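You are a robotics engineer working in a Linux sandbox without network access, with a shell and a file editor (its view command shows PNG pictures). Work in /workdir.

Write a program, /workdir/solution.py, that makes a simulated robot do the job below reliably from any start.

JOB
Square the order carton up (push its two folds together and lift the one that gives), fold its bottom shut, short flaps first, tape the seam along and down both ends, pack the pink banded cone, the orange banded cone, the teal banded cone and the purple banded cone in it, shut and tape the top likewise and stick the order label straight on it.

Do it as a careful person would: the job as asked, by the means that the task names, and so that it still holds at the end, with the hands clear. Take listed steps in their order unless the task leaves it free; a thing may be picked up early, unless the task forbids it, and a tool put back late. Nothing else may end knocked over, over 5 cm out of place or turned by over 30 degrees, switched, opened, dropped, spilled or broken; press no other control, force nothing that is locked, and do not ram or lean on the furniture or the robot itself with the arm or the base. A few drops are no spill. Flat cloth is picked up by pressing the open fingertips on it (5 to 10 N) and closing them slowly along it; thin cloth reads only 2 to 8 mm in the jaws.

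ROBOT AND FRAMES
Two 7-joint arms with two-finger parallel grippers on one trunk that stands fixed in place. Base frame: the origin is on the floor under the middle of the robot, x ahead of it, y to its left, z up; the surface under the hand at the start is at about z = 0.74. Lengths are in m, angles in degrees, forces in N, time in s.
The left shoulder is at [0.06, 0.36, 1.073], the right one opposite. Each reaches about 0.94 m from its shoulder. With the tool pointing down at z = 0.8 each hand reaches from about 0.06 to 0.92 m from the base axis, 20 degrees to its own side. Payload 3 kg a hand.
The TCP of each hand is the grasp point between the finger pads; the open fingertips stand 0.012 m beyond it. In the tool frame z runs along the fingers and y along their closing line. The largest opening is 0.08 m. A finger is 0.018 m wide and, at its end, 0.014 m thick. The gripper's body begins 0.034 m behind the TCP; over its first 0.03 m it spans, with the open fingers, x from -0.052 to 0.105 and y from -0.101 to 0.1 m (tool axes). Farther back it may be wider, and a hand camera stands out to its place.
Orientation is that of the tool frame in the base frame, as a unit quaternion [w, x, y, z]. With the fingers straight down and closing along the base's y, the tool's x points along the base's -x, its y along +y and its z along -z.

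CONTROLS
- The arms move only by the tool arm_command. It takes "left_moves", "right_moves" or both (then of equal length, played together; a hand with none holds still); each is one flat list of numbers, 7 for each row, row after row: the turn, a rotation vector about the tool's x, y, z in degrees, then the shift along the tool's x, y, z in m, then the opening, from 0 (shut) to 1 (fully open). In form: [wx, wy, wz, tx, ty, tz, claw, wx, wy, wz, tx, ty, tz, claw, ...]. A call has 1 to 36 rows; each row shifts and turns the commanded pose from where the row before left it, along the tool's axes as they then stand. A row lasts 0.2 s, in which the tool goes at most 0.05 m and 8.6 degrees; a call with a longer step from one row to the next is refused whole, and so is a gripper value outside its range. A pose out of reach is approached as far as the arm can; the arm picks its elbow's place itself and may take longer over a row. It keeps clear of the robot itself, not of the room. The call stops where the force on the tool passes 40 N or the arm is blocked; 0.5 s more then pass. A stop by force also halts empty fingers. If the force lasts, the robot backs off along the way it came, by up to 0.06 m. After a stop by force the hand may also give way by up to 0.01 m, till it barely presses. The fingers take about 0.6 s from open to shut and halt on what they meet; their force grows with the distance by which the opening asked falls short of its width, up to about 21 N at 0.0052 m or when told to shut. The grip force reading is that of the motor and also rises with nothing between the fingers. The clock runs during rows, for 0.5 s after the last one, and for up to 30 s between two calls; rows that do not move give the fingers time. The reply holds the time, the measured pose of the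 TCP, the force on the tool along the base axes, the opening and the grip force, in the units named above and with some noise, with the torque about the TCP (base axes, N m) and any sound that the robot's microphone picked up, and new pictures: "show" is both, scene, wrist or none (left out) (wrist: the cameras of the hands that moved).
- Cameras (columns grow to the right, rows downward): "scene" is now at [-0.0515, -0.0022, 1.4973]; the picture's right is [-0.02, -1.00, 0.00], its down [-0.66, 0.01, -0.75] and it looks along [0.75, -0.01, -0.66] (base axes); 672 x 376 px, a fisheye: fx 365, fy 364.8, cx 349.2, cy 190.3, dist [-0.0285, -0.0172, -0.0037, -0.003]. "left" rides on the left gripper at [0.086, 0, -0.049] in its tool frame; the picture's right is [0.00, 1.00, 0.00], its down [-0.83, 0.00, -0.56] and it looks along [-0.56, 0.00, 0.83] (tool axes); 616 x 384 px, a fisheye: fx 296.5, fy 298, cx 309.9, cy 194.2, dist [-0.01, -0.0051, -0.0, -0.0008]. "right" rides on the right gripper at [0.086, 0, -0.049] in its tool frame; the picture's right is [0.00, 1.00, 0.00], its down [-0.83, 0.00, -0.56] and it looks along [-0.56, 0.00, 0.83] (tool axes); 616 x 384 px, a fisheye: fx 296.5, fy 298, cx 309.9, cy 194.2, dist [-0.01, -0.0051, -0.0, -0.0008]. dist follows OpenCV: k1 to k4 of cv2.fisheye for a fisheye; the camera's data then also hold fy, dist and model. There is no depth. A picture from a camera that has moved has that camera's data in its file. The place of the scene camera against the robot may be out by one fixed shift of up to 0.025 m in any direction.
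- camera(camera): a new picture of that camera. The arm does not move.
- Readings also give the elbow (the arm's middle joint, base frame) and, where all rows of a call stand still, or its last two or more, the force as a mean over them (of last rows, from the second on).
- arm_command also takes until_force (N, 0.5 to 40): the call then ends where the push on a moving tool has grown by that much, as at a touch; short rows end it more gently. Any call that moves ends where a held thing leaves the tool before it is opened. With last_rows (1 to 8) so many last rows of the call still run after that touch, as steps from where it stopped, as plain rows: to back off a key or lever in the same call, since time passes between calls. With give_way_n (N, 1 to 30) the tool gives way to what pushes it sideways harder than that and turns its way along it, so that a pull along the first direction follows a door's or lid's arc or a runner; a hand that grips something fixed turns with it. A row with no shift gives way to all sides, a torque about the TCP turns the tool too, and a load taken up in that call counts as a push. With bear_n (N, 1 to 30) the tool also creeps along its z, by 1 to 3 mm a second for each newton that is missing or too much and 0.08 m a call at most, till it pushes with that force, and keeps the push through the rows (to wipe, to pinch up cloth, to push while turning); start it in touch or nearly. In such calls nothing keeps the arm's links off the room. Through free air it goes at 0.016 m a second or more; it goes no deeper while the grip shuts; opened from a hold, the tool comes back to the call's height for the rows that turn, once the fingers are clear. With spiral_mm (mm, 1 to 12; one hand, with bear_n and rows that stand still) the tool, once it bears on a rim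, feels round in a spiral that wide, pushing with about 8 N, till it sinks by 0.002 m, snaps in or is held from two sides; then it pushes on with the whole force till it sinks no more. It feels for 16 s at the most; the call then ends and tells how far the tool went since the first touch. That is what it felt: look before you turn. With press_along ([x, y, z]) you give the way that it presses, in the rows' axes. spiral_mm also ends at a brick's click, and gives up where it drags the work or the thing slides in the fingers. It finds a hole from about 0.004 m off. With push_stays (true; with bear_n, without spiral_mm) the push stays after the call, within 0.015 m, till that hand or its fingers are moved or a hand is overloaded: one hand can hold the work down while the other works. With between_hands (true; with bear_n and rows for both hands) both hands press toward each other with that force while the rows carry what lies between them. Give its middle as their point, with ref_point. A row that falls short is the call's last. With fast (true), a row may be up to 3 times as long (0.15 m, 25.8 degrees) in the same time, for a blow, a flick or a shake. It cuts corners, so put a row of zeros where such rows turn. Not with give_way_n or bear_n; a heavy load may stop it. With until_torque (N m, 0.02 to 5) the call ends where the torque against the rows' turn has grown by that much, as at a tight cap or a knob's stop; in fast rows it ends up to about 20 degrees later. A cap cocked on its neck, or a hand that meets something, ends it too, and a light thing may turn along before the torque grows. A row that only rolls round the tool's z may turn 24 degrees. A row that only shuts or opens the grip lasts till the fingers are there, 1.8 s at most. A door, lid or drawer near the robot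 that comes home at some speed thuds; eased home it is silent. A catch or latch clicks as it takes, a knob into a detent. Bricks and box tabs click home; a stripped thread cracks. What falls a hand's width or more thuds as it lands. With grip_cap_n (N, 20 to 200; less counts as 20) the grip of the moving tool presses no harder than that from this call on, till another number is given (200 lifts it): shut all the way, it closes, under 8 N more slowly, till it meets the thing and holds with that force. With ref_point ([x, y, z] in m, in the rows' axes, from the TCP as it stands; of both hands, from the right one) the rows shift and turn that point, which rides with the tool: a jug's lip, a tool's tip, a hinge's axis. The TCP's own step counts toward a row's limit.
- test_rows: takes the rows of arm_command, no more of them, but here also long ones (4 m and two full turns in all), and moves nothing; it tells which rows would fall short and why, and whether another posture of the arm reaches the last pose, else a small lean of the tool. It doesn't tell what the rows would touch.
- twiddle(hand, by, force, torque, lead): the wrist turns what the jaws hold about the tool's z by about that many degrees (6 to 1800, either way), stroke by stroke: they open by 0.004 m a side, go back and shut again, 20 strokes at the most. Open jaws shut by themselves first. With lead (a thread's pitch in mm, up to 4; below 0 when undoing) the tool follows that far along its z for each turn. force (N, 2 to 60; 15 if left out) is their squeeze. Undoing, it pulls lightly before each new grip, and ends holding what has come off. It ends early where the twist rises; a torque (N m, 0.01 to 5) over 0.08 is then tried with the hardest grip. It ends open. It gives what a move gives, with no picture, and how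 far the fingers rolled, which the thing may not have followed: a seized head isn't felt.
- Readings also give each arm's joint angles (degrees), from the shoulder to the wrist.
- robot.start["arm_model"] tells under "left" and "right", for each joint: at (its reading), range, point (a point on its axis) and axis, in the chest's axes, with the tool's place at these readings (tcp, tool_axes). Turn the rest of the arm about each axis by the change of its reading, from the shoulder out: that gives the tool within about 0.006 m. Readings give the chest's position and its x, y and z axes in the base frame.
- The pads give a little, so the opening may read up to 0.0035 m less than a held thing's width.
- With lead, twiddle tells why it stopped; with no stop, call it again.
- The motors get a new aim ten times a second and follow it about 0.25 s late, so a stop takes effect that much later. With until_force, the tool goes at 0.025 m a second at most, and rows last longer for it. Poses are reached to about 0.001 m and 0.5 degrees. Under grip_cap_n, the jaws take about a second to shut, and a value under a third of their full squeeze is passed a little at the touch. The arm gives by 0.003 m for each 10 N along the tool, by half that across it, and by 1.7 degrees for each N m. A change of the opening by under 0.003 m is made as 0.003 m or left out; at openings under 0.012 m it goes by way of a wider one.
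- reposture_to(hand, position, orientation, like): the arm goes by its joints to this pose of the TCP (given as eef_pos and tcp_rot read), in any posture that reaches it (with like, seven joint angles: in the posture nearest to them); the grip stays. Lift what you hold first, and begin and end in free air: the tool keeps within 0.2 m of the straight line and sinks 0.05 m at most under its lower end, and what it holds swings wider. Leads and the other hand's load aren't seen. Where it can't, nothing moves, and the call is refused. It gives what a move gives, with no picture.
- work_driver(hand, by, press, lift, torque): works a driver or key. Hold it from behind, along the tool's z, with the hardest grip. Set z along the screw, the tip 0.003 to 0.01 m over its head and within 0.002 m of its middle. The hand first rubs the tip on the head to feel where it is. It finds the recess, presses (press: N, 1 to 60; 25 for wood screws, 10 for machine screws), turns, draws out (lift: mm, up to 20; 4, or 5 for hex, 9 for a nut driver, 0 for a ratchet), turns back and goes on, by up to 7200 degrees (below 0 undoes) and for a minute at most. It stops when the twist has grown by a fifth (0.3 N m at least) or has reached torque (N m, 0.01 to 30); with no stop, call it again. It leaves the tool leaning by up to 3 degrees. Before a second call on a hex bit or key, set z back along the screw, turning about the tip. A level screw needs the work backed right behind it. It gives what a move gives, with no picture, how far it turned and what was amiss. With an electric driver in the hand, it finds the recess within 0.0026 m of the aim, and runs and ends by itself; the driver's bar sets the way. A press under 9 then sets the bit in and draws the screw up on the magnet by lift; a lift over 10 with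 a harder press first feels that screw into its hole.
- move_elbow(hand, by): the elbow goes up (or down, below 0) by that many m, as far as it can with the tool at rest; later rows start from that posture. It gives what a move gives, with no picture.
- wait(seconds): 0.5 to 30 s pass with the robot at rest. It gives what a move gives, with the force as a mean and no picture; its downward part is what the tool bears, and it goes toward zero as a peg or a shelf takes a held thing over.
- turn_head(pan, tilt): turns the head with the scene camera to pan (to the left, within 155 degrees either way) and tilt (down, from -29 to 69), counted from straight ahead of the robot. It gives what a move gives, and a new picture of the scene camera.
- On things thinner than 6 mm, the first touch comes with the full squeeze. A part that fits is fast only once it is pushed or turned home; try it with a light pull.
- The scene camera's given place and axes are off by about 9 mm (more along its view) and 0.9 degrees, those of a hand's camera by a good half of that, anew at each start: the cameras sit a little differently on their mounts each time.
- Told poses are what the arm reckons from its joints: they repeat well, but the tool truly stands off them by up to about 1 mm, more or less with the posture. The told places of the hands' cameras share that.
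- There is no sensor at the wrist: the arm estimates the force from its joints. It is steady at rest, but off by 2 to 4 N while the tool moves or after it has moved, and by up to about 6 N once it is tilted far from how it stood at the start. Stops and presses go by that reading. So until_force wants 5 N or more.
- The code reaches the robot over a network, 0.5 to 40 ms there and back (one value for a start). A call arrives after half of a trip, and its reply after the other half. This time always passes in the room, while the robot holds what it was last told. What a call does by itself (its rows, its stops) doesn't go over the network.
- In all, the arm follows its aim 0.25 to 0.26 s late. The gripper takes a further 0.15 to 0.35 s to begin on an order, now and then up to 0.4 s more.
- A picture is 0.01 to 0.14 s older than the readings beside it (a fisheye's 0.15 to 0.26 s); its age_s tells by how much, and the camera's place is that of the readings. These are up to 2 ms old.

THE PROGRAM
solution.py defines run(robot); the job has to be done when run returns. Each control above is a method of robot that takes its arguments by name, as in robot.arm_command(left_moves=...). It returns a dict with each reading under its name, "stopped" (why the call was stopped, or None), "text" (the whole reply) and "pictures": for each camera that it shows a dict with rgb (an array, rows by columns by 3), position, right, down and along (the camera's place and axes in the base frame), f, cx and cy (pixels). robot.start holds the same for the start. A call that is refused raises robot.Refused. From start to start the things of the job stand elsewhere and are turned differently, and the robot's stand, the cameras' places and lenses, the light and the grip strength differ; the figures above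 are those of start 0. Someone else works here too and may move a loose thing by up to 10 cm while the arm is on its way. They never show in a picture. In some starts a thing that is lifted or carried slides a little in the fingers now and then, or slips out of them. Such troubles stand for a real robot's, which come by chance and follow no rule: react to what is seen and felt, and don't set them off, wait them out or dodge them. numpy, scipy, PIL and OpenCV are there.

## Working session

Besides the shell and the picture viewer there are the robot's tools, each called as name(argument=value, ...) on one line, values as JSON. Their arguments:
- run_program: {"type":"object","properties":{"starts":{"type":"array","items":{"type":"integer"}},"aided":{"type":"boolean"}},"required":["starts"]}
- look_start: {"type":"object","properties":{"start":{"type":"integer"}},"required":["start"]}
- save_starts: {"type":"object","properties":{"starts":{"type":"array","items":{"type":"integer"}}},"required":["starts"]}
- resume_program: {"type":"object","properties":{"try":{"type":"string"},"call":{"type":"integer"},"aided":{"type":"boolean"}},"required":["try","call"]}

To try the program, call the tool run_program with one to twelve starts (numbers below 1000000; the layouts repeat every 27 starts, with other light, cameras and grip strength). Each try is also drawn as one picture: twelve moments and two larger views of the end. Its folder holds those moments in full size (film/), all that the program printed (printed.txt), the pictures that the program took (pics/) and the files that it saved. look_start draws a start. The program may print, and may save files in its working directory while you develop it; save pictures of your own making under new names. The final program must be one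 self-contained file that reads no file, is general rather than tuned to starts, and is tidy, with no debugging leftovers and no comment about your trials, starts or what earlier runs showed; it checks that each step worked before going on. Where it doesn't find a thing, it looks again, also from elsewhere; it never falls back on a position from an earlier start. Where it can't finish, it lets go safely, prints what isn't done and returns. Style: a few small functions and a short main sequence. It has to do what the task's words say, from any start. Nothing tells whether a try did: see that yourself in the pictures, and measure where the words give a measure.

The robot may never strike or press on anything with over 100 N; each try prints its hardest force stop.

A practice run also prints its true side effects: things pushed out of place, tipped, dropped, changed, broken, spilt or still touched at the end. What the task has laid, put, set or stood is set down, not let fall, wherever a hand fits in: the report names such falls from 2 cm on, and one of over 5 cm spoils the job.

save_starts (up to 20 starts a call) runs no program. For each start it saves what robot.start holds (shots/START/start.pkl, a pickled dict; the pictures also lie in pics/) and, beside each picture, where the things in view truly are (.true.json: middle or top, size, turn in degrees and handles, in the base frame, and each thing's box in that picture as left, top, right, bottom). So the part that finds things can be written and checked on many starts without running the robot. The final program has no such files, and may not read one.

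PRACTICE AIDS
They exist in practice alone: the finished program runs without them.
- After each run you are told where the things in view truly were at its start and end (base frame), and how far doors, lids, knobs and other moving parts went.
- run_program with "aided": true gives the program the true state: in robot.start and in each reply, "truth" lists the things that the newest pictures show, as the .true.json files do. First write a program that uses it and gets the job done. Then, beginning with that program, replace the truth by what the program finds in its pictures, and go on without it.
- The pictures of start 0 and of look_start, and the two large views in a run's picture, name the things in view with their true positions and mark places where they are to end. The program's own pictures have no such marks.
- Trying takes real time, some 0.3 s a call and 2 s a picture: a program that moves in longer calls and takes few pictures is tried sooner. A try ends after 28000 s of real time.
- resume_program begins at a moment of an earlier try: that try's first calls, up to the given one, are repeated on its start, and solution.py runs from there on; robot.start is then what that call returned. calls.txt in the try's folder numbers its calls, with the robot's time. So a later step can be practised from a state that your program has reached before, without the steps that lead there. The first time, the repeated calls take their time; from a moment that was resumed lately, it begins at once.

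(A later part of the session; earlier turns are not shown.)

```bash
cd /workdir; for r in 005 006 007; do echo "== $r"; sed -n '/^def run/,$p' runs/${r}_start16/solution.py | head -24; cut -c1-140 runs/${r}_start16/printed.txt | grep -v '^[a-z_ ]*:' | head -32; done
```

```text
== 005
def run(robot):
    b = Bot(robot)
    robot.turn_head(pan=8,tilt=48)
    t=b.truth['order carton inside']; u=rot(Z,t['yaw'])@X; w=np.cross(Z,u)
    c=np.array(t['top'])+w*0.055; c[2]=0.742
    Af=c-u*.105; B=c+u*.105; C=B+u*.15
    RL=frame(-Z,-u); RR=frame(-Z,u)
    zt=0.74+0.012+0.001
    pl=Af-u*.022; pr=C+u*.024
    b.go(left=(A(pl[0],pl[1],.9),RL,1),right=(A(pr[0],pr[1],.9),RR,1))
    b.go(left=(A(pl[0],pl[1],zt+.01),RL,1),right=(A(pr[0],pr[1],zt+.01),RR,1),show='both')
    for h in ('left','right'):
        b.mv(h,b.pose(h)[0]-Z*.02,None,until_force=6)
        b.mv(h,b.pose(h)[0]+Z*.002,None)
    b.mv('left',b.pose('left')[0]+u*.011,RL,step=.005)
    b.mv('right',b.pose('right')[0]-u*.03,RR,until_force=8)
    walls(b)
    p0=b.pose('right')[0]
    for a in (5,10,20,30,40,50):
        p=p0+(u*(np.cos(np.radians(a))-1)+Z*np.sin(np.radians(a)-np.radians(2)))*.15
        b.mv('right',p,RR,step=.005)
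        walls(b)
    b.pic('left');b.pic('right')
[4.3] l p[0.6549 0.3021 0.8996] e[-0.1  0.1 -0.4] a0.3 F[ 0.1 -2.1 -0.3] o0.08 g0.1 q[-1.4, 21.5, 7.1, 116.6, -3.6, 42.2, -82.1]  
[4.3] r p[ 0.655  -0.1038  0.8995] e[ 0.   0.2 -0.5] a0.2 F[-0.5  0.6  0.9] o0.08 g0.1 q[13.2, 29.2, 11.0, 104.6, -7.3, 47.0, -62.1]  
[5.8] l p[0.6559 0.3022 0.7764] e[ 0.9  0.2 13.4] a0.2 F[ 0.4 -0.8  0.2] o0.08 g0.0 q[-0.4, 36.2, 5.7, 115.0, -6.7, 29.1, -79.9] stopped in 
[5.8] r p[ 0.6561 -0.1027  0.7803] e[ 1.1  1.3 17.3] a0.2 F[-1.3 -0.3 -1. ] o0.08 g0.0 q[14.7, 42.2, 9.0, 102.9, -10.5, 35.5, -59.9] stopped
[7.2] l p[0.6566 0.3019 0.758 ] e[ 0.7 -0.3  1.6] a0.0 F[ 1.2 -0.9  1.3] o0.08 g0.2 q[-0.2, 38.8, 5.4, 114.0, -7.1, 27.4, -79.7]  
[7.9] l p[0.6563 0.3018 0.7597] e[-0.3 -0.1 -0.3] a0.0 F[ 1.1 -0.6  1.7] o0.08 g0.0 q[-0.3, 38.6, 5.4, 114.1, -7.1, 27.6, -79.7]  
[8.9] r p[ 0.656  -0.1027  0.7798] e[ 0.   0.4 19.3] a0.4 F[-0.1  0.5  0. ] o0.08 g0.0 q[14.9, 42.3, 8.8, 103.0, -10.7, 35.1, -59.5] stopped
[9.7] r p[ 0.6559 -0.1029  0.7811] e[-0.1 -0.2 -0.7] a0.3 F[-0.2  0.5 -1.5] o0.08 g0.0 q[14.8, 42.2, 8.9, 103.0, -10.6, 35.5, -59.7]  
[10.8] l p[0.6566 0.2909 0.76  ] e[0.3 0.1 0.3] a0.2 F[-0.8 -1.1 -0.1] o0.08 g0.1 q[0.7, 38.7, 5.5, 113.8, -7.2, 27.8, -78.6]  
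[12.5] r p[ 0.6556 -0.0729  0.7817] e[-0.3  0.   0.6] a0.5 F[-0.5 -1.3 -0.2] o0.08 g0.1 q[17.1, 43.9, 9.3, 99.4, -10.5, 37.9, -57.5]  
    {'right wall': 2.0, 'left wall': 2.0, 'back wall': 178.0, 'right bottom flap': -0.0, 'right top flap': -0.0, 'left top flap': 0.0, 'left
[13.5] r p[ 0.656  -0.0724  0.7888] e[ 0.4    -0.0708 -0.7504] a0.4 F[ 0.4 -0.8  0.3] o0.08 g0.1 q[17.0, 43.0, 9.4, 99.9, -10.7, 37.9, -57.9
    {'right wall': 2.0, 'left wall': 2.0, 'back wall': 178.0, 'right top flap': -0.0, 'right bottom flap': -0.0, 'left top flap': 0.0, 'left
[14.6] r p[ 0.6553 -0.0706  0.8032] e[-0.3     0.0212  0.624 ] a0.4 F[-1.   0.7 -0.7] o0.08 g0.0 q[16.9, 41.3, 9.8, 100.4, -10.5, 39.0, -57.
    {'right wall': 2.0, 'left wall': 2.0, 'back wall': 178.0, 'left top flap': 0.0, 'right bottom flap': -0.0, 'right top flap': -0.0, 'left
[16.4] r p[ 0.6557 -0.0643  0.8282] e[ 0.1    -0.4461  0.1475] a0.4 F[-0.8 -0.2 -1. ] o0.08 g0.2 q[16.7, 39.1, 10.7, 99.9, -9.6, 41.9, -57.8
    {'left wall': 2.0, 'right wall': 2.0, 'back wall': 178.0, 'left top flap': 0.0, 'left bottom flap': 0.0, 'right top flap': -0.0, 'right 
[18.1] r p[ 0.656  -0.053   0.8521] e[ 0.4    -0.1962 -0.0207] a0.4 F[-1.3 -1.6  0.3] o0.08 g0.0 q[17.2, 37.5, 11.2, 98.8, -9.2, 44.7, -57.2
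    {'left wall': 2.0, 'right wall': 2.0, 'back wall': 178.0, 'left top flap': 0.0, 'left bottom flap': 0.0, 'right top flap': -0.0, 'right 
[19.9] r p[ 0.6557 -0.0378  0.8737] e[ 0.1     0.0067 -0.3492] a0.3 F[ 0.3 -0.4 -0.3] o0.08 g0.1 q[18.4, 36.4, 11.5, 96.8, -9.4, 47.9, -55.9
    {'left wall': 2.0, 'left top flap': 0.0, 'left bottom flap': 0.0, 'right wall': 2.0, 'back wall': 178.0, 'front bottom flap': 0.0, 'righ
[21.7] r p[ 0.6554 -0.0191  0.8934] e[-0.2     0.2181  0.2283] a0.3 F[-0.8  0.8  1.2] o0.08 g0.0 q[19.7, 36.1, 12.0, 94.0, -9.3, 51.0, -54.7
    {'left wall': 2.0, 'left top flap': 0.0, 'left bottom flap': 0.0, 'back wall': 178.0, 'right wall': 2.0, 'front bottom flap': 0.0, 'righ
== 006
def run(robot):
    b = Bot(robot)
    robot.turn_head(pan=8,tilt=48)
    c,u,w=carton(b)
    m=c+u*.075
    RL=frame(-Z,-u)
    b.go(left=(m+Z*.1,RL,1),right=(A(.55,-.3,1.0),frame(-Z,u)))
    b.mv('left',m+Z*.035)
    b.mv('left',m+Z*.0,until_force=8)
    b.mv('left',b.pose('left')[0]+A(-.06,-.02,0),step=.01,bear_n=8)
    b.mv('left',b.pose('left')[0]+Z*.1)
    walls(b); c,u,w=carton(b)
    Af=c-u*.105; B=c+u*.105; C=B+u*.15
    RL=frame(-Z,-u); RR=frame(-Z,u)
    zt=0.74+0.012+0.001
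    pl=Af-u*.022; pr=C+u*.024
    b.go(left=(A(pl[0],pl[1],.9),RL,1),right=(A(pr[0],pr[1],.9),RR,1))
    b.go(left=(A(pl[0],pl[1],zt+.01),RL,1),right=(A(pr[0],pr[1],zt+.01),RR,1),show='both')
    for h in ('left','right'):
        b.mv(h,b.pose(h)[0]-Z*.02,None,until_force=6)
        b.mv(h,b.pose(h)[0]+Z*.002,None)
    b.mv('left',b.pose('left')[0]+u*.011,RL,step=.005)
    b.mv('right',b.pose('right')[0]-u*.03,RR,until_force=8)
    walls(b)
[4.2] l p[0.6556 0.1003 0.8425] e[0.6 0.3 0.5] a0.2 F[-0.1 -1.1 -0.2] o0.08 g0.1 q[10.2, 35.7, 14.4, 104.1, -12.3, 41.6, -58.7]  
[4.2] r p[ 0.5502 -0.2996  0.9997] e[ 0.2  0.4 -0.3] a0.4 F[-0.7  1.   0.5] o0.08 g0.1 q[14.2, -4.0, -7.1, 134.6, -0.8, 49.4, -82.7]  
[5.2] l p[0.6548 0.0995 0.7766] e[-0.2 -0.5 -0.4] a0.1 F[ 0.  -2.6  0.7] o0.08 g0.1 q[11.7, 43.3, 12.5, 102.4, -14.6, 35.7, -57.2]  
[6.6] l p[0.6547 0.0999 0.7651] e[-0.3 -0.1 23.1] a0.1 F[0.6 0.  1.7] o0.08 g0.1 q[11.9, 44.7, 12.2, 102.0, -14.9, 34.9, -57.1] stopped in r
[8.5] l p[0.5958 0.0794 0.765 ] e[ 1.1 -0.5 -0.1] a0.2 F[ 3.2 -1.3  7.2] o0.0794 g0.0 q[14.6, 39.3, 12.4, 112.7, -15.9, 29.5, -51.9]  
[9.6] l p[0.5945 0.08   0.8602] e[-1.3  0.6 -4.8] a0.1 F[0.6 0.  0.2] o0.08 g0.0 q[11.6, 27.4, 16.3, 115.6, -12.1, 38.4, -54.4]  
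    {'back wall': 178.0, 'left wall': 2.0, 'right wall': 2.0, 'back bottom flap': 0.0, 'back top flap': 0.0, 'front bottom flap': 0.1, 'fron
[12.0] l p[0.5954 0.2811 0.901 ] e[-0.3752 -1.8405  1.    ] a0.2 F[-0.3 -1.2  1.2] o0.08 g0.1 q[-5.8, 13.7, 14.1, 128.9, -5.5, 38.0, -76.6] 
[12.0] r p[ 0.6024 -0.1228  0.8998] e[-0.4608  0.1976 -0.2   ] a0.2 F[-0.2  0.3 -0.7] o0.08 g0.0 q[22.6, 20.5, 1.0, 118.0, -0.3, 41.4, -67.3
[14.1] l p[0.596  0.2845 0.7628] e[ 0.2248  1.5595 -0.2   ] a0.2 F[ 0.5 -1.   1.8] o0.08 g0.0 q[-2.5, 32.4, 9.0, 126.5, -13.1, 22.1, -71.4] 
[14.1] r p[ 0.6027 -0.1235  0.7634] e[-0.1608 -0.5024  0.4   ] a0.2 F[0. 0. 0.] o0.08 g0.0 q[22.1, 37.1, 1.3, 115.9, -1.5, 26.9, -66.6]  
[15.6] l p[0.5957 0.2845 0.7525] e[-0.3  0.   9.7] a0.2 F[ 0.7 -2.   0.5] o0.08 g0.0 q[-2.0, 33.9, 8.5, 126.1, -13.7, 20.7, -70.9] stopped i
[16.3] l p[0.596  0.2844 0.7547] e[ 0.3 -0.1  0.2] a0.1 F[-0.2 -1.5 -0.5] o0.08 g0.0 q[-2.1, 33.6, 8.5, 126.3, -13.7, 20.8, -70.9]  
[17.6] r p[ 0.6031 -0.1233  0.7525] e[0.3 0.2 9.1] a0.0 F[-1.3 -1.1  0.6] o0.08 g0.0 q[22.1, 38.7, 1.3, 115.3, -1.8, 26.0, -66.4] stopped in
[18.4] r p[ 0.6031 -0.1235  0.7545] e[ 0.  -0.2  0. ] a0.0 F[-0.9 -2.7 -0.4] o0.08 g0.2 q[22.0, 38.4, 1.4, 115.4, -1.7, 26.2, -66.4]  
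[19.5] l p[0.5955 0.2733 0.7547] e[-0.592  -0.1017  0.2   ] a0.3 F[ 0.4 -1.8  0.9] o0.08 g0.2 q[-0.9, 33.7, 8.6, 126.0, -13.7, 21.0, -69.7] 
[21.4] r p[ 0.6028 -0.1018  0.7542] e[ 0.2236 -8.2954 -0.2   ] a0.3 F[ 0.2 -0.9 -0.2] o0.08 g0.1 q[24.0, 39.4, 1.4, 113.3, -2.2, 27.5, -64.0
    {'left wall': 2.0, 'right wall': 2.0, 'back wall': 178.0, 'left top flap': 0.0, 'right top flap': -0.0, 'right bottom flap': -0.0, 'left
[22.4] r p[ 0.603  -0.1005  0.762 ] e[ 0.2361 -0.7705 -0.0504] a0.2 F[-1.3 -4.  -0.5] o0.08 g0.1 q[23.6, 38.4, 1.8, 113.6, -1.9, 28.0, -64.2
    {'left wall': 2.0, 'right wall': 2.0, 'back wall': 178.0, 'left top flap': 0.0, 'right top flap': -0.0, 'right bottom flap': -0.0, 'left
[23.6] r p[ 0.6028 -0.0991  0.7753] e[ 0.0659 -1.0783  0.224 ] a0.3 F[-0.7 -5.6 -0.3] o0.08 g0.1 q[23.9, 36.6, 1.7, 114.3, -2.2, 28.8, -63.8
    {'left wall': 2.0, 'right wall': 2.0, 'back wall': 178.0, 'left top flap': 0.0, 'right top flap': -0.0, 'right bottom flap': -0.0, 'left
[25.3] r p[ 0.6027 -0.0941  0.8011] e[ 0.0841 -2.8445  0.5475] a0.3 F[ -0.1 -12.4  -0.2] o0.08 g0.1 q[24.2, 33.6, 1.8, 114.7, -2.4, 31.6, -6
    {'left wall': 2.0, 'right wall': 2.0, 'back wall': 178.0, 'left top flap': 0.0, 'right top flap': -0.0, 'left bottom flap': 0.0, 'right 
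[27.1] r p[ 0.6037 -0.0852  0.8248] e[ 1.2769 -4.9929  0.1793] a0.3 F[ -1.  -20.9   3. ] o0.08 g0.2 q[24.6, 31.4, 2.3, 113.7, -2.4, 35.2, -6
    {'left wall': 2.0, 'right wall': 2.0, 'back wall': 178.0, 'left top flap': 0.0, 'left bottom flap': 0.0, 'right top flap': -0.0, 'right 
[28.9] r p[ 0.6046 -0.0728  0.8488] e[ 2.4386 -7.5878  2.2508] a0.7 F[  0.6 -35.7  10.1] o0.0798 g0.0 q[25.6, 29.4, 2.4, 112.6, -2.9, 38.2, 
    {'left wall': 2.0, 'right wall': 2.0, 'back wall': 178.0, 'left top flap': 0.0, 'left bottom flap': 0.0, 'right top flap': -0.0, 'right 
[29.9] r p[ 0.6059 -0.0704  0.8524] e[  4.0613 -23.6735 -13.2717] a0.8 F[ 0.3 -5.1  1.4] o0.08 g0.2 q[25.6, 29.3, 2.6, 112.1, -3.2, 38.9, -6
    {'left wall': 2.0, 'right wall': 2.0, 'back wall': 178.0, 'left top flap': 0.0, 'left bottom flap': 0.0, 'right top flap': -0.0, 'right 
== 007
def run(robot):
    b = Bot(robot)
    u=rot(Z,-89)@X
    RL=frame(-Z,-u); RR=frame(-Z,u)
    pl=b.pose('left')[0]; pr=b.pose('right')[0]
    for h,s in (('right',-1),('left',1)):
        b.mv('right',b.pose('right')[0]-u*.03,RR,until_force=28)
        walls(b)
        for dz in (0,.003,.005,.01,.01):
            b.mv(h,b.pose(h)[0]+Z*dz,None,step=.002,bear_n=28,press_along=[float(v) for v in b.pose(h)[1].T@(u*s)])
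            walls(b)
        if b.truth['order carton right wall']['now']>4: break
        b.go(left=(pl,RL),right=(pr+u*.003,RR),step=.005)
        walls(b)
[21.2] r p[ 0.6034 -0.0996  0.7542] e[ 0.6 -6.3 -0.1] a0.3 F[  0.2 -13.1   2.7] o0.08 g0.0 q[24.2, 39.6, 1.3, 112.9, -2.2, 27.7, -63.9]  
     bbf=0.0 btf=0.0 bw=178.0 ftf=0.0 lbf=0.0 ltf=0.0 lw=2.0 rbf=-0.0 rw=2.0 [0.542, 0.164, 0.819] -89.0
[22.0] r p[ 0.6032 -0.0973  0.7539] e[-0.2  2.3 -0.3] a0.2 F[  0.1 -17.6   4. ] o0.08 g0.0 q[24.5, 39.7, 1.3, 112.7, -2.3, 27.9, -63.5]  
     bbf=0.0 btf=0.0 bw=178.0 ftf=0.0 lbf=0.0 ltf=0.0 lw=2.0 rbf=-0.0 rw=2.0 [0.542, 0.166, 0.819] -89.0
[23.0] r p[ 0.6034 -0.0941  0.7554] e[ 0.2  3.2 -1.5] a0.3 F[ -0.1 -21.6   0.2] o0.08 g0.0 q[24.9, 39.7, 1.2, 112.3, -2.5, 28.3, -63.1]  
     bbf=0.0 btf=0.0 bw=177.8 ftf=0.0 lbf=0.0 ltf=0.0 lw=2.2 rbf=-0.0 rw=2.2 [0.542, 0.169, 0.819] -89.0
[24.1] r p[ 0.604  -0.092   0.7599] e[ 0.6  2.1 -0.5] a0.2 F[ -3.4 -26.    0.8] o0.08 g0.0 q[25.1, 39.3, 1.1, 112.1, -2.6, 29.0, -62.8]  
     bbf=0.0 btf=0.0 bw=176.0 ftf=0.0 lbf=0.0 ltf=0.0 lw=4.1 rbf=-0.0 rw=4.1 [0.542, 0.171, 0.819] -89.0
[25.7] r p[ 0.6036 -0.0905  0.7711] e[-0.4  1.5  1.2] a0.2 F[  0.2 -27.4   0.9] o0.08 g0.0 q[25.1, 37.9, 1.3, 112.5, -2.6, 30.2, -62.6]  
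     bbf=0.0 btf=0.0 bw=171.7 ftf=0.0 lbf=0.0 ltf=0.0 lw=8.3 rbf=-0.0 rw=8.3 [0.542, 0.172, 0.818] -89.0
[27.2] r p[ 0.6036 -0.0885  0.7814] e[0.  2.  0.3] a0.1 F[  0.2 -25.1   2.7] o0.08 g0.0 q[25.1, 36.6, 1.5, 112.7, -2.5, 31.2, -62.5]  
     bbf=0.0 btf=0.0 bw=166.8 ftf=0.0 lbf=0.0 ltf=0.0 lw=13.2 rbf=-0.0 rw=13.2 [0.542, 0.172, 0.818] -89.0
```

```bash
cd /workdir; grep -v '^[a-z_ ]*:' runs/008_start16/printed.txt | sed 's/ q\[.*//; s/bbf.*bw=/bw=/; s/ftf.*lw=/lw=/; s/rbf.*rw=/rw=/' | cut -c1-110 | tail -42; echo; for r in 010 011; do sed 's/ q\[.*//; s/bbf.*bw=/bw=/; s/ftf.*lw=/lw=/; s/rbf.*rw=/rw=/' runs/${r}_start16/printed.txt | cut -c1-110 | grep -v "^   T" | head -24; done
```

```text
right joints allow a turn about the tool's z of: [220.0, -180.0]
head pan, tilt: [8.0, 48.0]
[28.0] r p[ 0.6035 -0.0884  0.7812] e[-0.1  0.   0. ] a0.0 F[  0.1 -25.4   2.7] o0.08 g0.1
[28.7] r p[ 0.6035 -0.0884  0.7812] e[0. 0. 0.] a0.0 F[  0.  -25.4   2.7] o0.08 g0.1
     btf=0.0 bw=166.8 lw=13.2 rw=13.2 [0.542, 0.172, 0.818] -89.0
[30.1] r p[ 0.6043 -0.0821  0.8007] e[0.9 1.2 2.4] a0.3 F[  0.6 -23.9   6.6] o0.08 g0.0
[0.2, -24.1, 6.8] [-0.1, 22.1, 2.3]
     btf=0.0 bw=157.3 lw=22.7 rw=22.7 [0.542, 0.171, 0.818] -89.0
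[32.6] r p[ 0.6042 -0.0712  0.8242] e[1.  1.1 2.3] a0.5 F[  0.7 -21.5   8.1] o0.08 g0.0
[0.3, -22.0, 8.7] [0.3, 22.1, 1.8]
     btf=0.0 bw=147.1 lw=32.9 rw=32.9 [0.542, 0.17, 0.818] -89.0
[35.8] r p[ 0.6015 -0.045   0.8524] e[-1.3  3.4 -0.6] a0.5 F[ -0.3 -15.7   6.4] o0.08 g0.1
[0.2, -15.2, 6.3] [0.1, 14.4, 0.5]
     btf=0.0 bw=128.0 lw=52.0 rw=52.0 None None
[38.4] r p[ 0.6011 -0.0626  0.8507] e[-2.1  5.8 -2.3] a0.6 F[-0.6 -2.4  1.7] o0.08 g0.1
     btf=0.0 bw=135.9 lw=44.1 rw=44.1 [0.541, 0.161, 0.823] -89.0
[39.6] r p[ 0.6032 -0.0499  0.8533] e[ 0.4 -1.5  0.3] a0.5 F[ 2.  -5.8  0.1] o0.08 g0.1
     btf=0.0 bw=127.7 lw=52.3 rw=52.3 None None
[40.3] l p[0.5956 0.2833 0.7542] e[-0.3 -2.1 -1. ] a0.5 F[1.  1.2 1.6] o0.08 g0.1
[41.9] l p[0.5956 0.3029 0.954 ] e[ 0.3 -0.4 -0.2] a0.2 F[ 0.6 -1.2  0. ] o0.08 g0.1
     bw=163.9 lbf=-0.2 ltf=-0.4 lw=16.1 rw=16.1 [0.566, 0.22, 0.826] -85.0
[44.0] r p[ 0.6018 -0.0178  0.8724] e[-0.5 -0.4  0.5] a0.2 F[ 0.8 -0.5  1.2] o0.08 g0.0
[0.8, -0.4, 1.2] [0.4, -1.1, 0.9]
     bw=164.0 lbf=-0.2 lw=16.0 rw=16.0 [0.565, 0.225, 0.82] -85.0
[47.3] r p[0.6021 0.0189 0.8862] e[ 0.5  0.1 -0.6] a0.3 F[ 1.  -0.1 -0.4] o0.08 g0.1
[1.6, 0.1, 0.1] [0.6, -1.1, 0.9]
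     bw=164.0 lbf=-0.2 lw=16.0 rw=16.0 [0.565, 0.225, 0.82] -85.0
[50.5] r p[0.6008 0.0572 0.8921] e[-0.2 -0.4  0.2] a0.4 F[ 0.1 -0.4  1.1] o0.08 g0.1
[0.0, -0.4, 1.4] [0.6, -0.9, 0.9]
     bw=164.0 lbf=-0.2 lw=16.0 rw=16.0 [0.565, 0.225, 0.82] -85.0
[53.7] r p[0.6    0.0959 0.8869] e[-0.3 -0.5  0.1] a0.3 F[ 0.4 -1.1  1. ] o0.08 g0.0
[-0.4, -1.2, 1.0] [0.7, -0.9, 0.8]
     bw=164.0 fbf=1.2 lbf=-0.2 lw=16.0 rw=16.0 [0.565, 0.225, 0.82] -85.0
[56.8] r p[0.5993 0.1332 0.8719] e[-0.3  0.6  0. ] a0.3 F[0.3 0.1 0.5] o0.08 g0.1
[0.1, 0.1, 0.6] [0.8, -1.1, 1.1]
     bw=164.0 fbf=1.2 lw=16.0 rw=16.0 [0.565, 0.225, 0.82] -85.0
[60.4] r p[0.6011 0.0335 0.8725] e[0.1 0.3 0.6] a0.4 F[-0.4  1.3  1.1] o0.08 g0.1
     bw=164.0 lbf=-0.2 lw=16.0 rw=16.0 [0.565, 0.225, 0.82] -85.0
     bw=164.0 lbf=-0.2 lw=16.0 rw=16.0 [0.565, 0.225, 0.82] -85.0

[19.3] r p[ 0.628  -0.04    1.0009] e[-2.   1.   0.9] a0.6 F[-5.2  0.9 -0.7] o0.08 g0.0
[20.8] l p[0.595  0.1101 0.9595] e[-0.2  0.1 -0.3] a0.4 F[ 2.9  1.4 -3.1] o0.0219 g29.7
     F [2.9, 1.9, -3.4] T [0.25, -0.08, -0.02] 0.0219
[22.9] r p[0.6293 0.0088 0.8838] e[-0.7 -0.2 -0.4] a0.5 F[-3.3 -0.3 -0.3] o0.08 g0.1
[24.2] l p[0.5952 0.1095 0.9505] e[-0.  -0.5 10.7] a0.1 F[ 2.8  2.2 -2.6] o0.0219 g30.1
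     F [2.9, 2.1, -2.5] T [0.28, 0.06, -0.08] 0.0219
[0.5796 0.1093 0.7662]
[26.0] l p[0.5946 0.1093 0.9504] e[-0.2 -0.   1.9] a0.1 F[3.7 1.9 2.8] o0.0219 g30.0
     F [3.8, 1.9, 4.1] T [0.4, -0.06, -0.1] 0.0219
[28.0] l p[0.6041 0.1094 0.95  ] e[-0.5  0.1 -0.4] a0.6 F[2.5 0.9 4.2] o0.0219 g29.8
     F [2.5, 0.9, 3.8] T [0.09, 0.04, -0.02] 0.0219
[30.8] l p[0.6346 0.1095 0.9503] e[0.5 0.1 0.3] a0.2 F[2.7 1.8 3.3] o0.0219 g30.6
     F [2.7, 1.8, 3.2] T [0.13, 0.11, -0.06] 0.0219
[33.5] l p[0.6641 0.1092 0.9504] e[-0.5 -0.3  0.1] a0.2 F[2.2 2.2 4. ] o0.0219 g29.6
     F [2.3, 2.2, 3.8] T [0.12, 0.09, -0.09] 0.0219
[36.3] l p[0.6841 0.1098 0.969 ] e[ 0.   0.6 -1.4] a0.5 F[ 3.   2.3 -4.5] o0.0219 g30.0
     F [3.1, 2.2, -4.4] T [-0.02, -0.18, 0.0] 0.0219
[38.9] l p[0.6356 0.1099 0.9659] e[ 0.1  0.3 -0.8] a0.2 F[ 3.9  1.2 -3.6] o0.0219 g30.4
     F [3.5, 1.5, -3.3] T [0.19, -0.06, -0.07] 0.0219
[42.0] l p[0.5752 0.1091 0.9445] e[-0.1 -0.5  0.1] a0.5 F[ 3.4  1.6 -2.7] o0.0219 g30.2
     F [3.5, 1.9, -3.5] T [0.19, 0.12, 0.01] 0.0219
[44.6] l p[0.5372 0.1095 0.9147] e[ 0.1 -0.1 -0.1] a0.5 F[ 3.9  2.  -2.5] o0.0219 g30.2
     F [4.1, 1.6, -2.9] T [0.22, 0.11, -0.14] 0.0219
[47.4] l p[0.5568 0.1098 0.9356] e[-0.4  0.3  0.9] a0.3 F[ 3.6  0.  -3.5] o0.0219 g29.9
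[28.0] r p[ 0.6035 -0.0884  0.7812] e[-0.1  0.   0. ] a0.0 F[  0.1 -25.4   2.7] o0.08 g0.1
[28.7] r p[ 0.6035 -0.0884  0.7812] e[0. 0. 0.] a0.0 F[  0.  -25.4   2.7] o0.08 g0.1
     btf=0.0 bw=166.8 lw=13.2 rw=13.2 [0.542, 0.172, 0.818] -89.0
[30.1] r p[ 0.6041 -0.082   0.8007] e[0.7 1.3 2.4] a0.3 F[  0.6 -23.8   6.1] o0.08 g0.0
[32.2] r p[ 0.6036 -0.0627  0.8369] e[0.5 2.5 3.9] a0.5 F[  0.5 -18.9   9. ] o0.08 g0.0
[34.1] r p[ 0.6027 -0.0395  0.8612] e[ 0.1 -0.7 -0.7] a0.3 F[  0.2 -21.4  12.4] o0.08 g0.0
     btf=0.0 bw=127.2 lw=52.8 rw=52.8 None None
[35.3] r p[ 0.6027 -0.0317  0.8685] e[ 0.2 -1.7 -0.7] a0.2 F[ -0.8 -21.8   8.5] o0.08 g0.2
[-1.0, -22.1, 8.9] [-2.3, 23.9, 3.4]
     bw=122.6 lbf=0.0 ltf=0.0 lw=57.4 rw=57.4 None None
[37.3] r p[ 0.602  -0.0253  0.8739] e[-0.4  0.7 -1.6] a0.5 F[  0.3 -20.8   5.6] o0.08 g0.0
[-0.2, -20.9, 5.8] [-2.0, 25.1, 9.2]
     bw=118.6 lbf=0.0 ltf=0.0 lw=61.4 rw=61.4 None None
[39.3] r p[ 0.6021 -0.0203  0.8796] e[-0.2  0.4 -1.3] a0.4 F[  2.1 -19.3   2.2] o0.08 g0.2
[2.1, -19.2, 2.6] [-2.7, 23.7, 13.7]
     bw=114.0 lbf=0.0 ltf=0.0 lw=66.0 rw=66.0 None None
[41.2] r p[ 0.6023 -0.014   0.8849] e[ 0.1  0.4 -0.3] a0.4 F[  1.1 -17.2   1.2] o0.08 g0.0
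[0.9, -16.9, 1.0] [-2.8, 24.5, 18.0]
     bw=108.7 lbf=0.0 ltf=0.0 lw=71.4 rw=71.3 None None
[43.2] r p[ 0.602  -0.0075  0.8889] e[-0.1 -0.1  0.4] a0.4 F[  2.5 -18.1   2.2] o0.08 g0.0
[2.7, -17.6, 2.2] [-3.1, 23.6, 19.9]
     bw=103.5 lbf=0.0 ltf=0.0 lw=76.5 rw=76.5 None None
[45.2] r p[0.5992 0.005  0.8903] e[-2.8  4.9 -0.4] a0.9 F[-0.7 -7.5  0.5] o0.08 g0.1
[-0.3, -7.1, 1.8] [-0.5, 7.9, 5.5]
```

```bash
cd /workdir; sed -n '/^def run/,$p' runs/011_start16/solution.py | head -16;  sed 's/ q\[.*//; s/bbf.*bw=/bw=/; s/ftf.*lw=/lw=/; s/rbf.*rw=/rw=/' runs/011_start16/printed.txt | cut -c1-110 | tail -n +23 | head -18; echo 012;  sed 's/ q\[.*//; s/bbf.*bw=/bw=/; s/ftf.*lw=/lw=/; s/rbf.*rw=/rw=/' runs/012_start16/printed.txt | cut -c1-110 | grep -v '^\[[-0-9.]*,' | awk 'NR==1||NR>3'| head -16; echo 013; sed 's/ q\[.*//; s/bbf.*bw=/bw=/; s/rbf.*rw=/rw=/' runs/013_start16/printed.txt | cut -c1-170 | grep -v '^   T'| head -24
```

```text
def run(robot):
    b = Bot(robot)
    u=rot(Z,-89)@X
    RL=frame(-Z,-u); RR=frame(-Z,u)
    b.mv('right',None,None); b.mv('right',None,None)
    walls(b)
    p0=b.pose('right')[0]; a0=np.radians(13.2)
    def at(a): a=np.radians(a); return p0+.15*(u*(np.cos(a)-np.cos(a0))+Z*(np.sin(a)-np.sin(a0)))
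    for a in (20,35,50):
        b.mv('right',at(a),RR,step=.005)
    walls(b)
    for a in (55,60,65,70,75,80):
        extra=max(0,.052-.057/np.tan(np.radians(a))-.0105)
        b.mv('right',at(a)+u*extra-Z*.004*(a-50)/30,RR,step=.005); r=robot.wait(seconds=.5); print(r['right_force'],r['left_force'])
        walls(b)
    b.mv('right',at(50)+u*.02,RR,step=.005); walls(b)
[45.2] r p[0.5992 0.005  0.8903] e[-2.8  4.9 -0.4] a0.9 F[-0.7 -7.5  0.5] o0.08 g0.1
[-0.3, -7.1, 1.8] [-0.5, 7.9, 5.5]
     bw=94.5 lbf=0.0 ltf=0.0 lw=85.6 rw=85.6 None None
[49.6] r p[ 0.6031 -0.0551  0.8613] e[ 0.1  3.7 -0.6] a1.2 F[ 0.6  0.6 -0.1] o0.08 g0.0
     bw=127.0 lw=53.0 rw=53.0 None None
[51.1] r p[ 0.6038 -0.1046  0.8616] e[-0.2  0.5  0.3] a0.6 F[-1.4  1.2  0.3] o0.08 g0.0
     bw=144.6 lw=35.4 rw=35.4 [0.544, 0.149, 0.818] -87.0
     bw=144.6 lw=35.4 rw=35.4 [0.544, 0.149, 0.818] -87.0
012
     bw=94.5 lbf=0.0 ltf=0.0 lw=85.6 rw=85.6 None None
     bw=94.4 lbf=0.0 ltf=0.0 lw=85.6 rw=85.6 None None
[109.8] r p[ 0.5988 -0.0062  0.8894] e[-1.4  4.4  0.4] a0.4 F[ 1.1 -1.8  0.6] o0.08 g0.0  
     bw=97.8 lbf=0.0 ltf=0.0 lw=82.2 rw=82.2 None None
[112.2] r p[ 0.6003 -0.0257  0.887 ] e[-0.1 -0.1  1. ] a0.2 F[-1.1  0.   0.3] o0.08 g0.1  
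     bw=110.1 lbf=0.0 ltf=0.0 lw=69.9 rw=69.9 None None
[114.5] r p[ 0.6009 -0.0411  0.8799] e[ 0.2 -0.5 -1.1] a0.0 F[-2.   0.5  1.3] o0.08 g0.1  
     bw=121.0 lbf=0.0 ltf=0.0 lw=59.0 rw=59.0 None None
[116.9] r p[ 0.601  -0.0546  0.8739] e[ 0.1  1.  -0.1] a0.2 F[-1.2  1.1 -1.2] o0.08 g0.1  
     bw=126.1 lw=53.9 rw=53.9 None None
[119.3] r p[ 0.6007 -0.0706  0.8647] e[-0.5 -0.  -0.3] a0.2 F[-0.9  1.2 -0.5] o0.08 g0.1  
     bw=142.8 lbf=0.0 ltf=0.0 lw=37.2 rw=37.2 [0.54, 0.149, 0.818] -87.0
[121.9] r p[ 0.6017 -0.1201  0.8655] e[0.1 0.5 0.8] a0.2 F[-0.6  0.6  0.1] o0.08 g0.0  
     bw=142.8 fbf=0.1 lw=37.2 rw=37.2 [0.54, 0.149, 0.818] -87.0
013
[52.9] l p[0.5953 0.2842 1.0042] e[-0.5  1.2 -0.3] a0.0 F[ 0.6 -1.7 -0.3] o0.08 g0.1  
[52.9] r p[ 0.6051 -0.1042  1.0607] e[ 1.3  0.6 -0.7] a0.2 F[-1.1  0.2 -1.4] o0.08 g0.1  
[55.2] l p[0.5012 0.4206 1.0996] e[ 1.2  0.6 -0.4] a0.2 F[ 0.4 -0.8  1.2] o0.08 g0.0  
[55.2] r p[ 0.4505 -0.1998  1.0512] e[0.5 0.2 1.2] a0.4 F[0.6 1.7 0.5] o0.08 g0.0  
     bw=144.6 lbf=0.0 lw=35.4 rw=35.4 [0.544, 0.149, 0.818] -87.0
[58.4] r p[0.4232 0.0646 0.9507] e[ 0.4 -0.7  0.2] a0.3 F[-3.2  3.8 -2.9] o0.0481 g0.1  
[-2.0, 20.5, 64.7, 137.2, -109.7, 67.0, 48.5]
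[59.6] r p[0.4403 0.067  0.8619] e[-0.6  0.8 -0.1] a0.3 F[-2.9  3.2 -1.2] o0.0481 g0.1  
[60.7] r p[0.4861 0.068  0.8404] e[-0.  -0.6 -0.5] a0.4 F[-2.3  2.9 -1.4] o0.0481 g0.2  
[63.0] r p[0.4854 0.0684 0.8406] e[-0.7  0.4  0.2] a0.6 F[-2.9  2.6 -1.4] o0.0032 g30.6  
     bw=163.6 fbf=0.1 ftf=2.2 lbf=0.0 ltf=-1.1 lw=16.4 rw=16.4 [0.547, 0.17, 0.846] -88.0
[65.0] r p[0.5332 0.0709 1.0047] e[ 2.  -0.1  0.2] a0.8 F[-0.3 -0.3  1.2] o0.0032 g30.2  
     bw=144.6 fbf=0.1 ftf=1.9 lbf=0.0 lw=35.4 rw=35.4 [0.553, 0.149, 0.94] -87.0
[66.9] r p[0.6384 0.0777 1.0063] e[-0.4  1.1 -0.7] a0.6 F[ 0.2 -0.2 -2.3] o0.0032 g30.3  
     bw=139.5 fbf=0.1 lbf=0.0 lw=40.5 rw=40.5 [0.611, 0.145, 0.937] -87.0
[68.1] r p[0.6003 0.0289 1.0066] e[ 0.3 -1.1  0.3] a0.6 F[ 0.3 -0.3 -1.2] o0.0032 g30.2  
[69.0] r p[0.6008 0.0292 0.9975] e[0.5 0.3 3.9] a0.7 F[-2.2  0.9  6.8] o0.0032 g29.7  
     bw=140.5 fbf=0.1 lbf=0.0 lw=39.5 rw=39.5 [0.596, 0.103, 0.931] -105.0
[70.8] r p[0.6007 0.0292 0.9975] e[-0.1  0.   0. ] a0.1 F[-1.4  1.4 -0.4] o0.0403 g0.0  
     bw=140.4 fbf=0.1 lbf=0.0 lw=39.6 rw=39.6 [0.595, 0.103, 0.931] -105.0
[72.0] r p[0.6    0.0301 1.0937] e[-0.7  0.9 -3.8] a0.9 F[-0.7 -0.3 -0.3] o0.0403 g0.1  
[74.3] r p[ 0.5487 -0.3479  1.1005] e[-1.3  2.1  0.5] a0.2 F[-0.7  0.5 -0.9] o0.0403 g0.0  
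     bw=140.4 fbf=0.1 lbf=0.0 ltf=-1.1 lw=39.6 rw=39.6 [0.595, 0.103, 0.931] -105.0
```

```bash
mkdir -p /workdir/src; cd /workdir; cat > src/a_core.py <<'E'
"""Squares up the order carton, tapes its bottom, packs four cones, tapes its top and labels it."""
from collections import namedtuple

import cv2
import numpy as np
from scipy import ndimage, optimize
from scipy.spatial.transform import Rotation

X, Y, Z = np.eye(3)
SIDE = {"left": 1, "right": -1}
TABLE = 0.74
TIP = 0.012                      # the fingertips stand this far beyond the TCP
LENS = np.array([0.086, 0, -0.049])
LENS_AXES = np.array([[0, -0.8268, -0.5625], [1, 0, 0], [0, -0.5625, 0.8268]])


class Failed(Exception):
    """A step could not be done."""


# ---------------------------------------------------------------- geometry

def vec(*values):
    return np.array(values, float)


def unit(v):
    return np.asarray(v, float) / np.linalg.norm(v)


def sin(degrees):
    return np.sin(np.radians(degrees))


def cos(degrees):
    return np.cos(np.radians(degrees))


def rot(axis, degrees):
    return Rotation.from_rotvec(unit(axis) * np.radians(degrees)).as_matrix()


def frame(z, x):
    """The tool's axes with the fingers along z and the camera's side toward x."""
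    z = unit(z)
    x = unit(x - z * np.dot(x, z))
    return np.column_stack([x, np.cross(z, x), z])


def tip_pose(point, axes):
    return point - TIP * axes[:, 2], axes


def raised(pose, by):
    return pose[0] + Z * by, pose[1]


def view_pose(eye, target, down):
    """The tool's pose that has its camera at eye, looking at target."""
    along = unit(target - eye)
    down = unit(down - along * np.dot(down, along))
    axes = np.column_stack([np.cross(down, along), down, along]) @ LENS_AXES.T
    return eye - axes @ LENS, frame(axes[:, 2], axes[:, 0])


class Spot(namedtuple("Spot", "x y yaw z", defaults=(0.0, TABLE))):
    """A level frame: s is its forward axis and t the one to its left."""

    @property
    def s(self):
        return vec(cos(self.yaw), sin(self.yaw), 0)

    @property
    def t(self):
        return vec(-sin(self.yaw), cos(self.yaw), 0)

    def at(self, s=0.0, t=0.0, z=0.0):
        return vec(self.x, self.y, self.z + z) + self.s * s + self.t * t

    def place(self, points):
        return self.at() + np.asarray(points) @ np.array([self.s, self.t, Z])

    def local(self, points):
        return (np.asarray(points) - self.at()) @ np.array([self.s, self.t, Z]).T

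    def shifted(self, s=0.0, t=0.0, turn=0.0):
        return Spot(*self.at(s, t)[:2], self.yaw + turn, self.z)

    def toward(self, other, part):
        return Spot(*(vec(*self) * (1 - part) + vec(*other) * part))

    def near(self, other, distance, degrees):
        return np.hypot(self.x - other.x, self.y - other.y) < distance and abs(self.yaw - other.yaw) < degrees


# ---------------------------------------------------------------- the robot

class Arm:
    """The kinematics of one arm, to choose a posture that lasts through a whole path."""

    def __init__(self, start, hand):
        model, chest = start["arm_model"][hand], np.array(start["chest position"])
        self.home, self.limits = np.array(model["at"]), np.array(model["range"]) + [4, -4]
        self.points, self.axes = np.array(model["point"]) + chest, np.array([unit(a) for a in model["axis"]])
        self.tool = np.array(model["tcp"]) + chest, np.array(model["tool_axes"]).T

    def forward(self, joints):
        turn, shift, points, axes = np.eye(3), np.zeros(3), [], []
        steps = Rotation.from_rotvec(self.axes * np.radians(joints - self.home)[:, None]).as_matrix()
        for axis, point, step in zip(self.axes, self.points, steps):
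            points.append(turn @ point + shift)
            axes.append(turn @ axis)
            turn, shift = turn @ step, shift + turn @ (point - step @ point)
        return turn @ self.tool[0] + shift, turn @ self.tool[1], np.array(points), np.array(axes)

    def inverse(self, pose, joints):
        for _ in range(30):
            tcp, tool, points, axes = self.forward(joints)
            error = np.r_[pose[0] - tcp, 0.3 * Rotation.from_matrix(pose[1] @ tool.T).as_rotvec()]
            jacobian = np.vstack([np.cross(axes, tcp - points).T, 0.3 * axes.T])
            inverse = jacobian.T @ np.linalg.inv(jacobian @ jacobian.T + 1e-4 * np.eye(6))
            elbow_up = vec(0, 0, -0.3 * np.radians(joints[2]), 0, 0, 0, 0)
            step = np.degrees(inverse @ error + (np.eye(7) - inverse @ jacobian) @ elbow_up)
            joints = np.clip(joints + step * min(1, 25 / (np.abs(step).max() + 1e-9)), *self.limits.T)
            if np.abs(step).max() < 0.2:
                break
        return joints, np.linalg.norm(error)

    def posture(self, path):
        """The joint angles at the path's first pose from which the rest is the easiest."""
        choices = []
        for seed in ((10, 15, 0, 115, roll, 60, spin) for roll in (-90, 0, 90) for spin in (-150, -45, 60)):
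            joints = first = self.inverse(path[0], vec(*seed))[0]
            cost = 0
            for pose in path:
                joints, error = self.inverse(pose, joints)
                margin = min((joints - self.limits[:, 0]).min(), (self.limits[:, 1] - joints).min())
                cost += 100 * error + (abs(joints[2]) + abs(joints[4])) / 300 + max(0, 16 - margin) / 30
            choices.append((cost, list(first)))
        return min(choices)[1]


class Bot:
    """The robot, moved by poses (position, axes) in the base frame."""

    def __init__(self, robot):
        self.robot, self.reply, self.heard = robot, robot.start, ""
        self.arms = {hand: Arm(robot.start, hand) for hand in SIDE}
        self.aim = {hand: self.pose(hand) for hand in SIDE}
        self.claw = {hand: min(1.0, self.opening(hand) / 0.08) for hand in SIDE}
        self.mount = {hand: np.zeros(6) for hand in SIDE}

    def pose(self, hand):
        w, *xyz = self.reply[hand + "_tcp_rot"]
        return vec(*self.reply[hand + "_eef_pos"]), Rotation.from_quat([*xyz, w]).as_matrix()

    def force(self, hand):
        return vec(*self.reply[hand + "_force"])

    def opening(self, hand):
        return self.reply[hand + "_opening"]

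    def lag(self, hand):
        """How far the hand stands off its commanded place."""
        return self.pose(hand)[0] - self.aim[hand][0]

    def call(self, control, **arguments):
        self.reply = getattr(self.robot, control)(**arguments)
        self.heard += "".join(line for line in self.reply["text"].splitlines() if line.startswith("heard"))
        return not self.reply["stopped"]

    def rows(self, paths, step, turn):
        """Straight paths cut into rows of equal number: for each hand a list of (row, pose after it)."""
        now, rows = dict(self.aim), {hand: [] for hand in paths}
        for goals in zip(*paths.values()):
            legs = {hand: (goal[0] - now[hand][0], Rotation.from_matrix(now[hand][1].T @ goal[1]).as_rotvec())
                    for hand, goal in zip(paths, goals)}
            count = int(max(max(np.linalg.norm(shift) / step, np.degrees(np.linalg.norm(spin)) / turn)
                            for shift, spin in legs.values()) * 0.999) + 1
            for hand, (shift, spin) in legs.items():
                for _ in range(count):
                    position, axes = now[hand]
                    now[hand] = position + shift / count, axes @ Rotation.from_rotvec(spin / count).as_matrix()
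                    rows[hand].append(([*np.degrees(spin / count), *(axes.T @ shift / count), self.claw[hand]], now[hand]))
        return rows

    def move(self, paths, step=0.045, turn=8, claw=None, **options):
        """Plays a pose or a list of poses for each hand named; False if that was stopped."""
        paths = {hand: path if isinstance(path, list) else [path] for hand, path in paths.items()}
        if claw is not None:
            self.claw.update(dict.fromkeys(paths, claw))
        rows = self.rows(paths, step, turn)
        for first in range(0, len(rows[next(iter(rows))]), 36):
            part = {hand: rows[hand][first:first + 36] for hand in rows}
            moves = {hand + "_moves": [float(v) for row, _ in part[hand] for v in row] for hand in part}
            free = self.call("arm_command", **moves, **options)
            self.aim.update({hand: part[hand][-1][1] if free else self.pose(hand) for hand in part})
            if not free:
                return False
        return True

    def shift(self, shifts, **options):
        return self.move({hand: (self.aim[hand][0] + by, self.aim[hand][1]) for hand, by in shifts.items()}, **options)

    def grip(self, hand, claw):
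        self.shift({hand: 0 * Z}, claw=claw)
        return self.opening(hand)

    def clear(self, *hands):
        """Takes the hands up and out to their own sides, above everything on the table."""
        self.move({hand: [raised(self.aim[hand], max(0, 1.09 - self.aim[hand][0][2])),
                          (self.perch(hand), self.aim[hand][1])] for hand in hands})

    @staticmethod
    def perch(hand):
        return vec(0.5, 0.27 * SIDE[hand], 1.18)

    def fly(self, paths, claw=None):
        """Goes by way of the perch to the first pose of each path, in a posture that suits the whole path."""
        paths = {hand: path if isinstance(path, list) else [path] for hand, path in paths.items()}
        self.clear(*paths)
        for hand, path in paths.items():
            pose = self.perch(hand), path[0][1]
            x, y, z, w = Rotation.from_matrix(pose[1]).as_quat().tolist()
            try:
                free = self.call("reposture_to", hand=hand, position=pose[0].tolist(), orientation=[w, x, y, z],
                                 like=[float(v) for v in self.arms[hand].posture([pose] + path)])
                self.aim[hand] = pose if free else self.pose(hand)
            except self.robot.Refused:
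                self.move({hand: pose})
        self.move({hand: path[0] for hand, path in paths.items()}, claw=claw)

    def picture(self, hand):
        self.call("wait", seconds=0.5)
        data = self.robot.camera(camera=hand)["pictures"][hand]
        return Picture(data, self.mount[hand])


# ---------------------------------------------------------------- pictures

class Picture:
    """A fisheye picture; mount is the camera's true turn and shift from its told place, in its own axes."""

    def __init__(self, data, mount):
        self.data, self.rgb = data, np.asarray(data["rgb"], np.float32)
        axes = np.array([data["right"], data["down"], data["along"]], float).T
        self.eye = np.array(data["position"]) + axes @ mount[3:]
        self.axes = axes @ Rotation.from_rotvec(mount[:3]).as_matrix()
        self.focal, self.centre = vec(data["f"], data["fy"]), vec(data["cx"], data["cy"])

    def stretch(self, angle):
        return 1 + sum(k * angle ** (2 * n + 2) for n, k in enumerate(self.data["dist"]))

    def pixels(self, points):
        seen = (np.asarray(points) - self.eye) @ self.axes
        radius = np.hypot(seen[..., :1], seen[..., 1:2]) + 1e-9
        angle = np.arctan2(radius, seen[..., 2:])
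        return self.centre + self.focal * seen[..., :2] / radius * angle * self.stretch(np.minimum(angle, 1.5))

    def points(self, pixels, z):
        """Where the pixels' rays meet the level z."""
        flat = (np.asarray(pixels, float) - self.centre) / self.focal
        angle = radius = np.linalg.norm(flat, axis=-1, keepdims=True) + 1e-9
        for _ in range(6):
            angle = radius / self.stretch(angle)
        rays = np.concatenate([flat / radius * np.sin(angle), np.cos(angle)], -1) @ self.axes.T
        return self.eye + rays * (z - self.eye[2]) / rays[..., 2:]

    def sample(self, points, image=None):
        """The image's values at the points; nan outside the picture."""
        image = self.rgb if image is None else image
        pixels = self.pixels(points).astype(np.float32)
        grid = pixels.reshape(-1, pixels.shape[-2], 2)
        values = cv2.remap(image, grid, None, cv2.INTER_LINEAR, borderValue=[np.nan] * 4)
        return values.reshape(pixels.shape[:-1] + image.shape[2:])
E
cat > src/dbg.py <<'E'

# ---- debugging
import pickle, sys, time
np.set_printoptions(precision=4, suppress=True, linewidth=220)
TRUTH = {}; LOG = open('log.txt', 'w'); NPIC = [0]
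def log(*a): print(*a, file=LOG, flush=True)
def where():
    f = sys._getframe(2); names = []
    while f and f.f_code.co_name != 'run':
        if f.f_code.co_name not in ('call', 'dcall', 'move', 'shift', 'dmove', '<lambda>'): names.append(f.f_code.co_name)
        f = f.f_back
    return '/'.join(names[::-1])
_move, _call, _picture = Bot.move, Bot.call, Bot.picture
def note(rep):
    for t in rep.get('truth') or []:
        if isinstance(t, dict): TRUTH[t['name']] = t
def dcall(self, control, **a):
    self.n = getattr(self, 'n', 0) + 1
    try: r = _call(self, control, **a)
    except Exception as e: log('REFUSED', control, str(e)[:150]); raise
    if control == 'reposture_to': log('  swing', a['hand'], np.round(a['like']), 'got', np.round(self.reply[a['hand'] + '_joint angles']), self.reply['stopped'] or '')
    return r
def dmove(self, paths, *a, **k):
    r = _move(self, paths, *a, **k); rep = self.reply; s = '[%d %.0f] %s' % (self.n, rep['clock'], where())
    for h, path in paths.items():
        q, Q = path[-1] if isinstance(path, list) else path; p, R = self.pose(h)
        ang = np.degrees(np.linalg.norm(Rotation.from_matrix(R.T @ Q).as_rotvec()))
        s += ' | %s %s e%s a%.0f F%s o%.0f' % (h[0], ','.join('%.0f' % v for v in p * 1000), ','.join('%.0f' % v for v in (p - q) * 1000), ang, ','.join('%.0f' % v for v in self.force(h)), self.opening(h) * 1000)
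        if ang > 4 or np.linalg.norm(p - q) > .015: s += ' !q' + ','.join('%.0f' % v for v in rep[h + '_joint angles'])
    log(s, (rep['stopped'] or '')[:70], *[l for l in rep['text'].split('\n') if l.startswith('heard')]); return r
def dpicture(self, hand):
    self.call('wait', seconds=0.5); self.n += 1
    rep = self.robot.camera(camera=hand); data = rep['pictures'][hand]; TRUTH.clear(); note(rep); NPIC[0] += 1
    tag = where().replace('/', '.')
    pickle.dump(dict(data=data, mount=self.mount[hand], truth=dict(TRUTH), hand=hand), open('p%03d_%s_%s.pkl' % (NPIC[0], tag, hand), 'wb'))
    log('  pic', NPIC[0], tag, hand, ' '.join('%s=%.0f' % (''.join(w[0] for w in n[13:].split()), t['now']) for n, t in sorted(TRUTH.items()) if 'now' in t))
    p = Picture(data, self.mount[hand]); p.truth = dict(TRUTH); return p
Bot.move, Bot.call, Bot.picture = dmove, dcall, dpicture
E
cat > src/t1.py <<'E'
def survey_views(hand):
    k = SIDE[hand]
    views = [view_pose(vec(0.43, 0.25 * k, 1.27), vec(0.64, 0.22 * k, TABLE), X),
             view_pose(vec(0.55, 0.42 * k, 1.2), vec(0.58, 0.15 * k, TABLE), -Y * k),
             view_pose(vec(0.5, 0.12 * k, 1.16), vec(0.62, 0.32 * k, TABLE), X * 0.6 + Y * k * 0.8)]
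    return views if k > 0 else [views[0], views[2], views[1]]
def run(robot):
    bot = Bot(robot)
    bot.fly({h: survey_views(h) for h in SIDE}, claw=1)
    for i in range(3):
        bot.move({h: survey_views(h)[i] for h in SIDE})
        for h in SIDE: bot.picture(h)
E
cat > mk.sh <<'E'
#!/bin/bash
cd /workdir; cat "$@" > solution.py; python3 -m py_compile solution.py
E
./mk.sh src/a_core.py src/dbg.py src/t1.py
```

```text
(no output)
```

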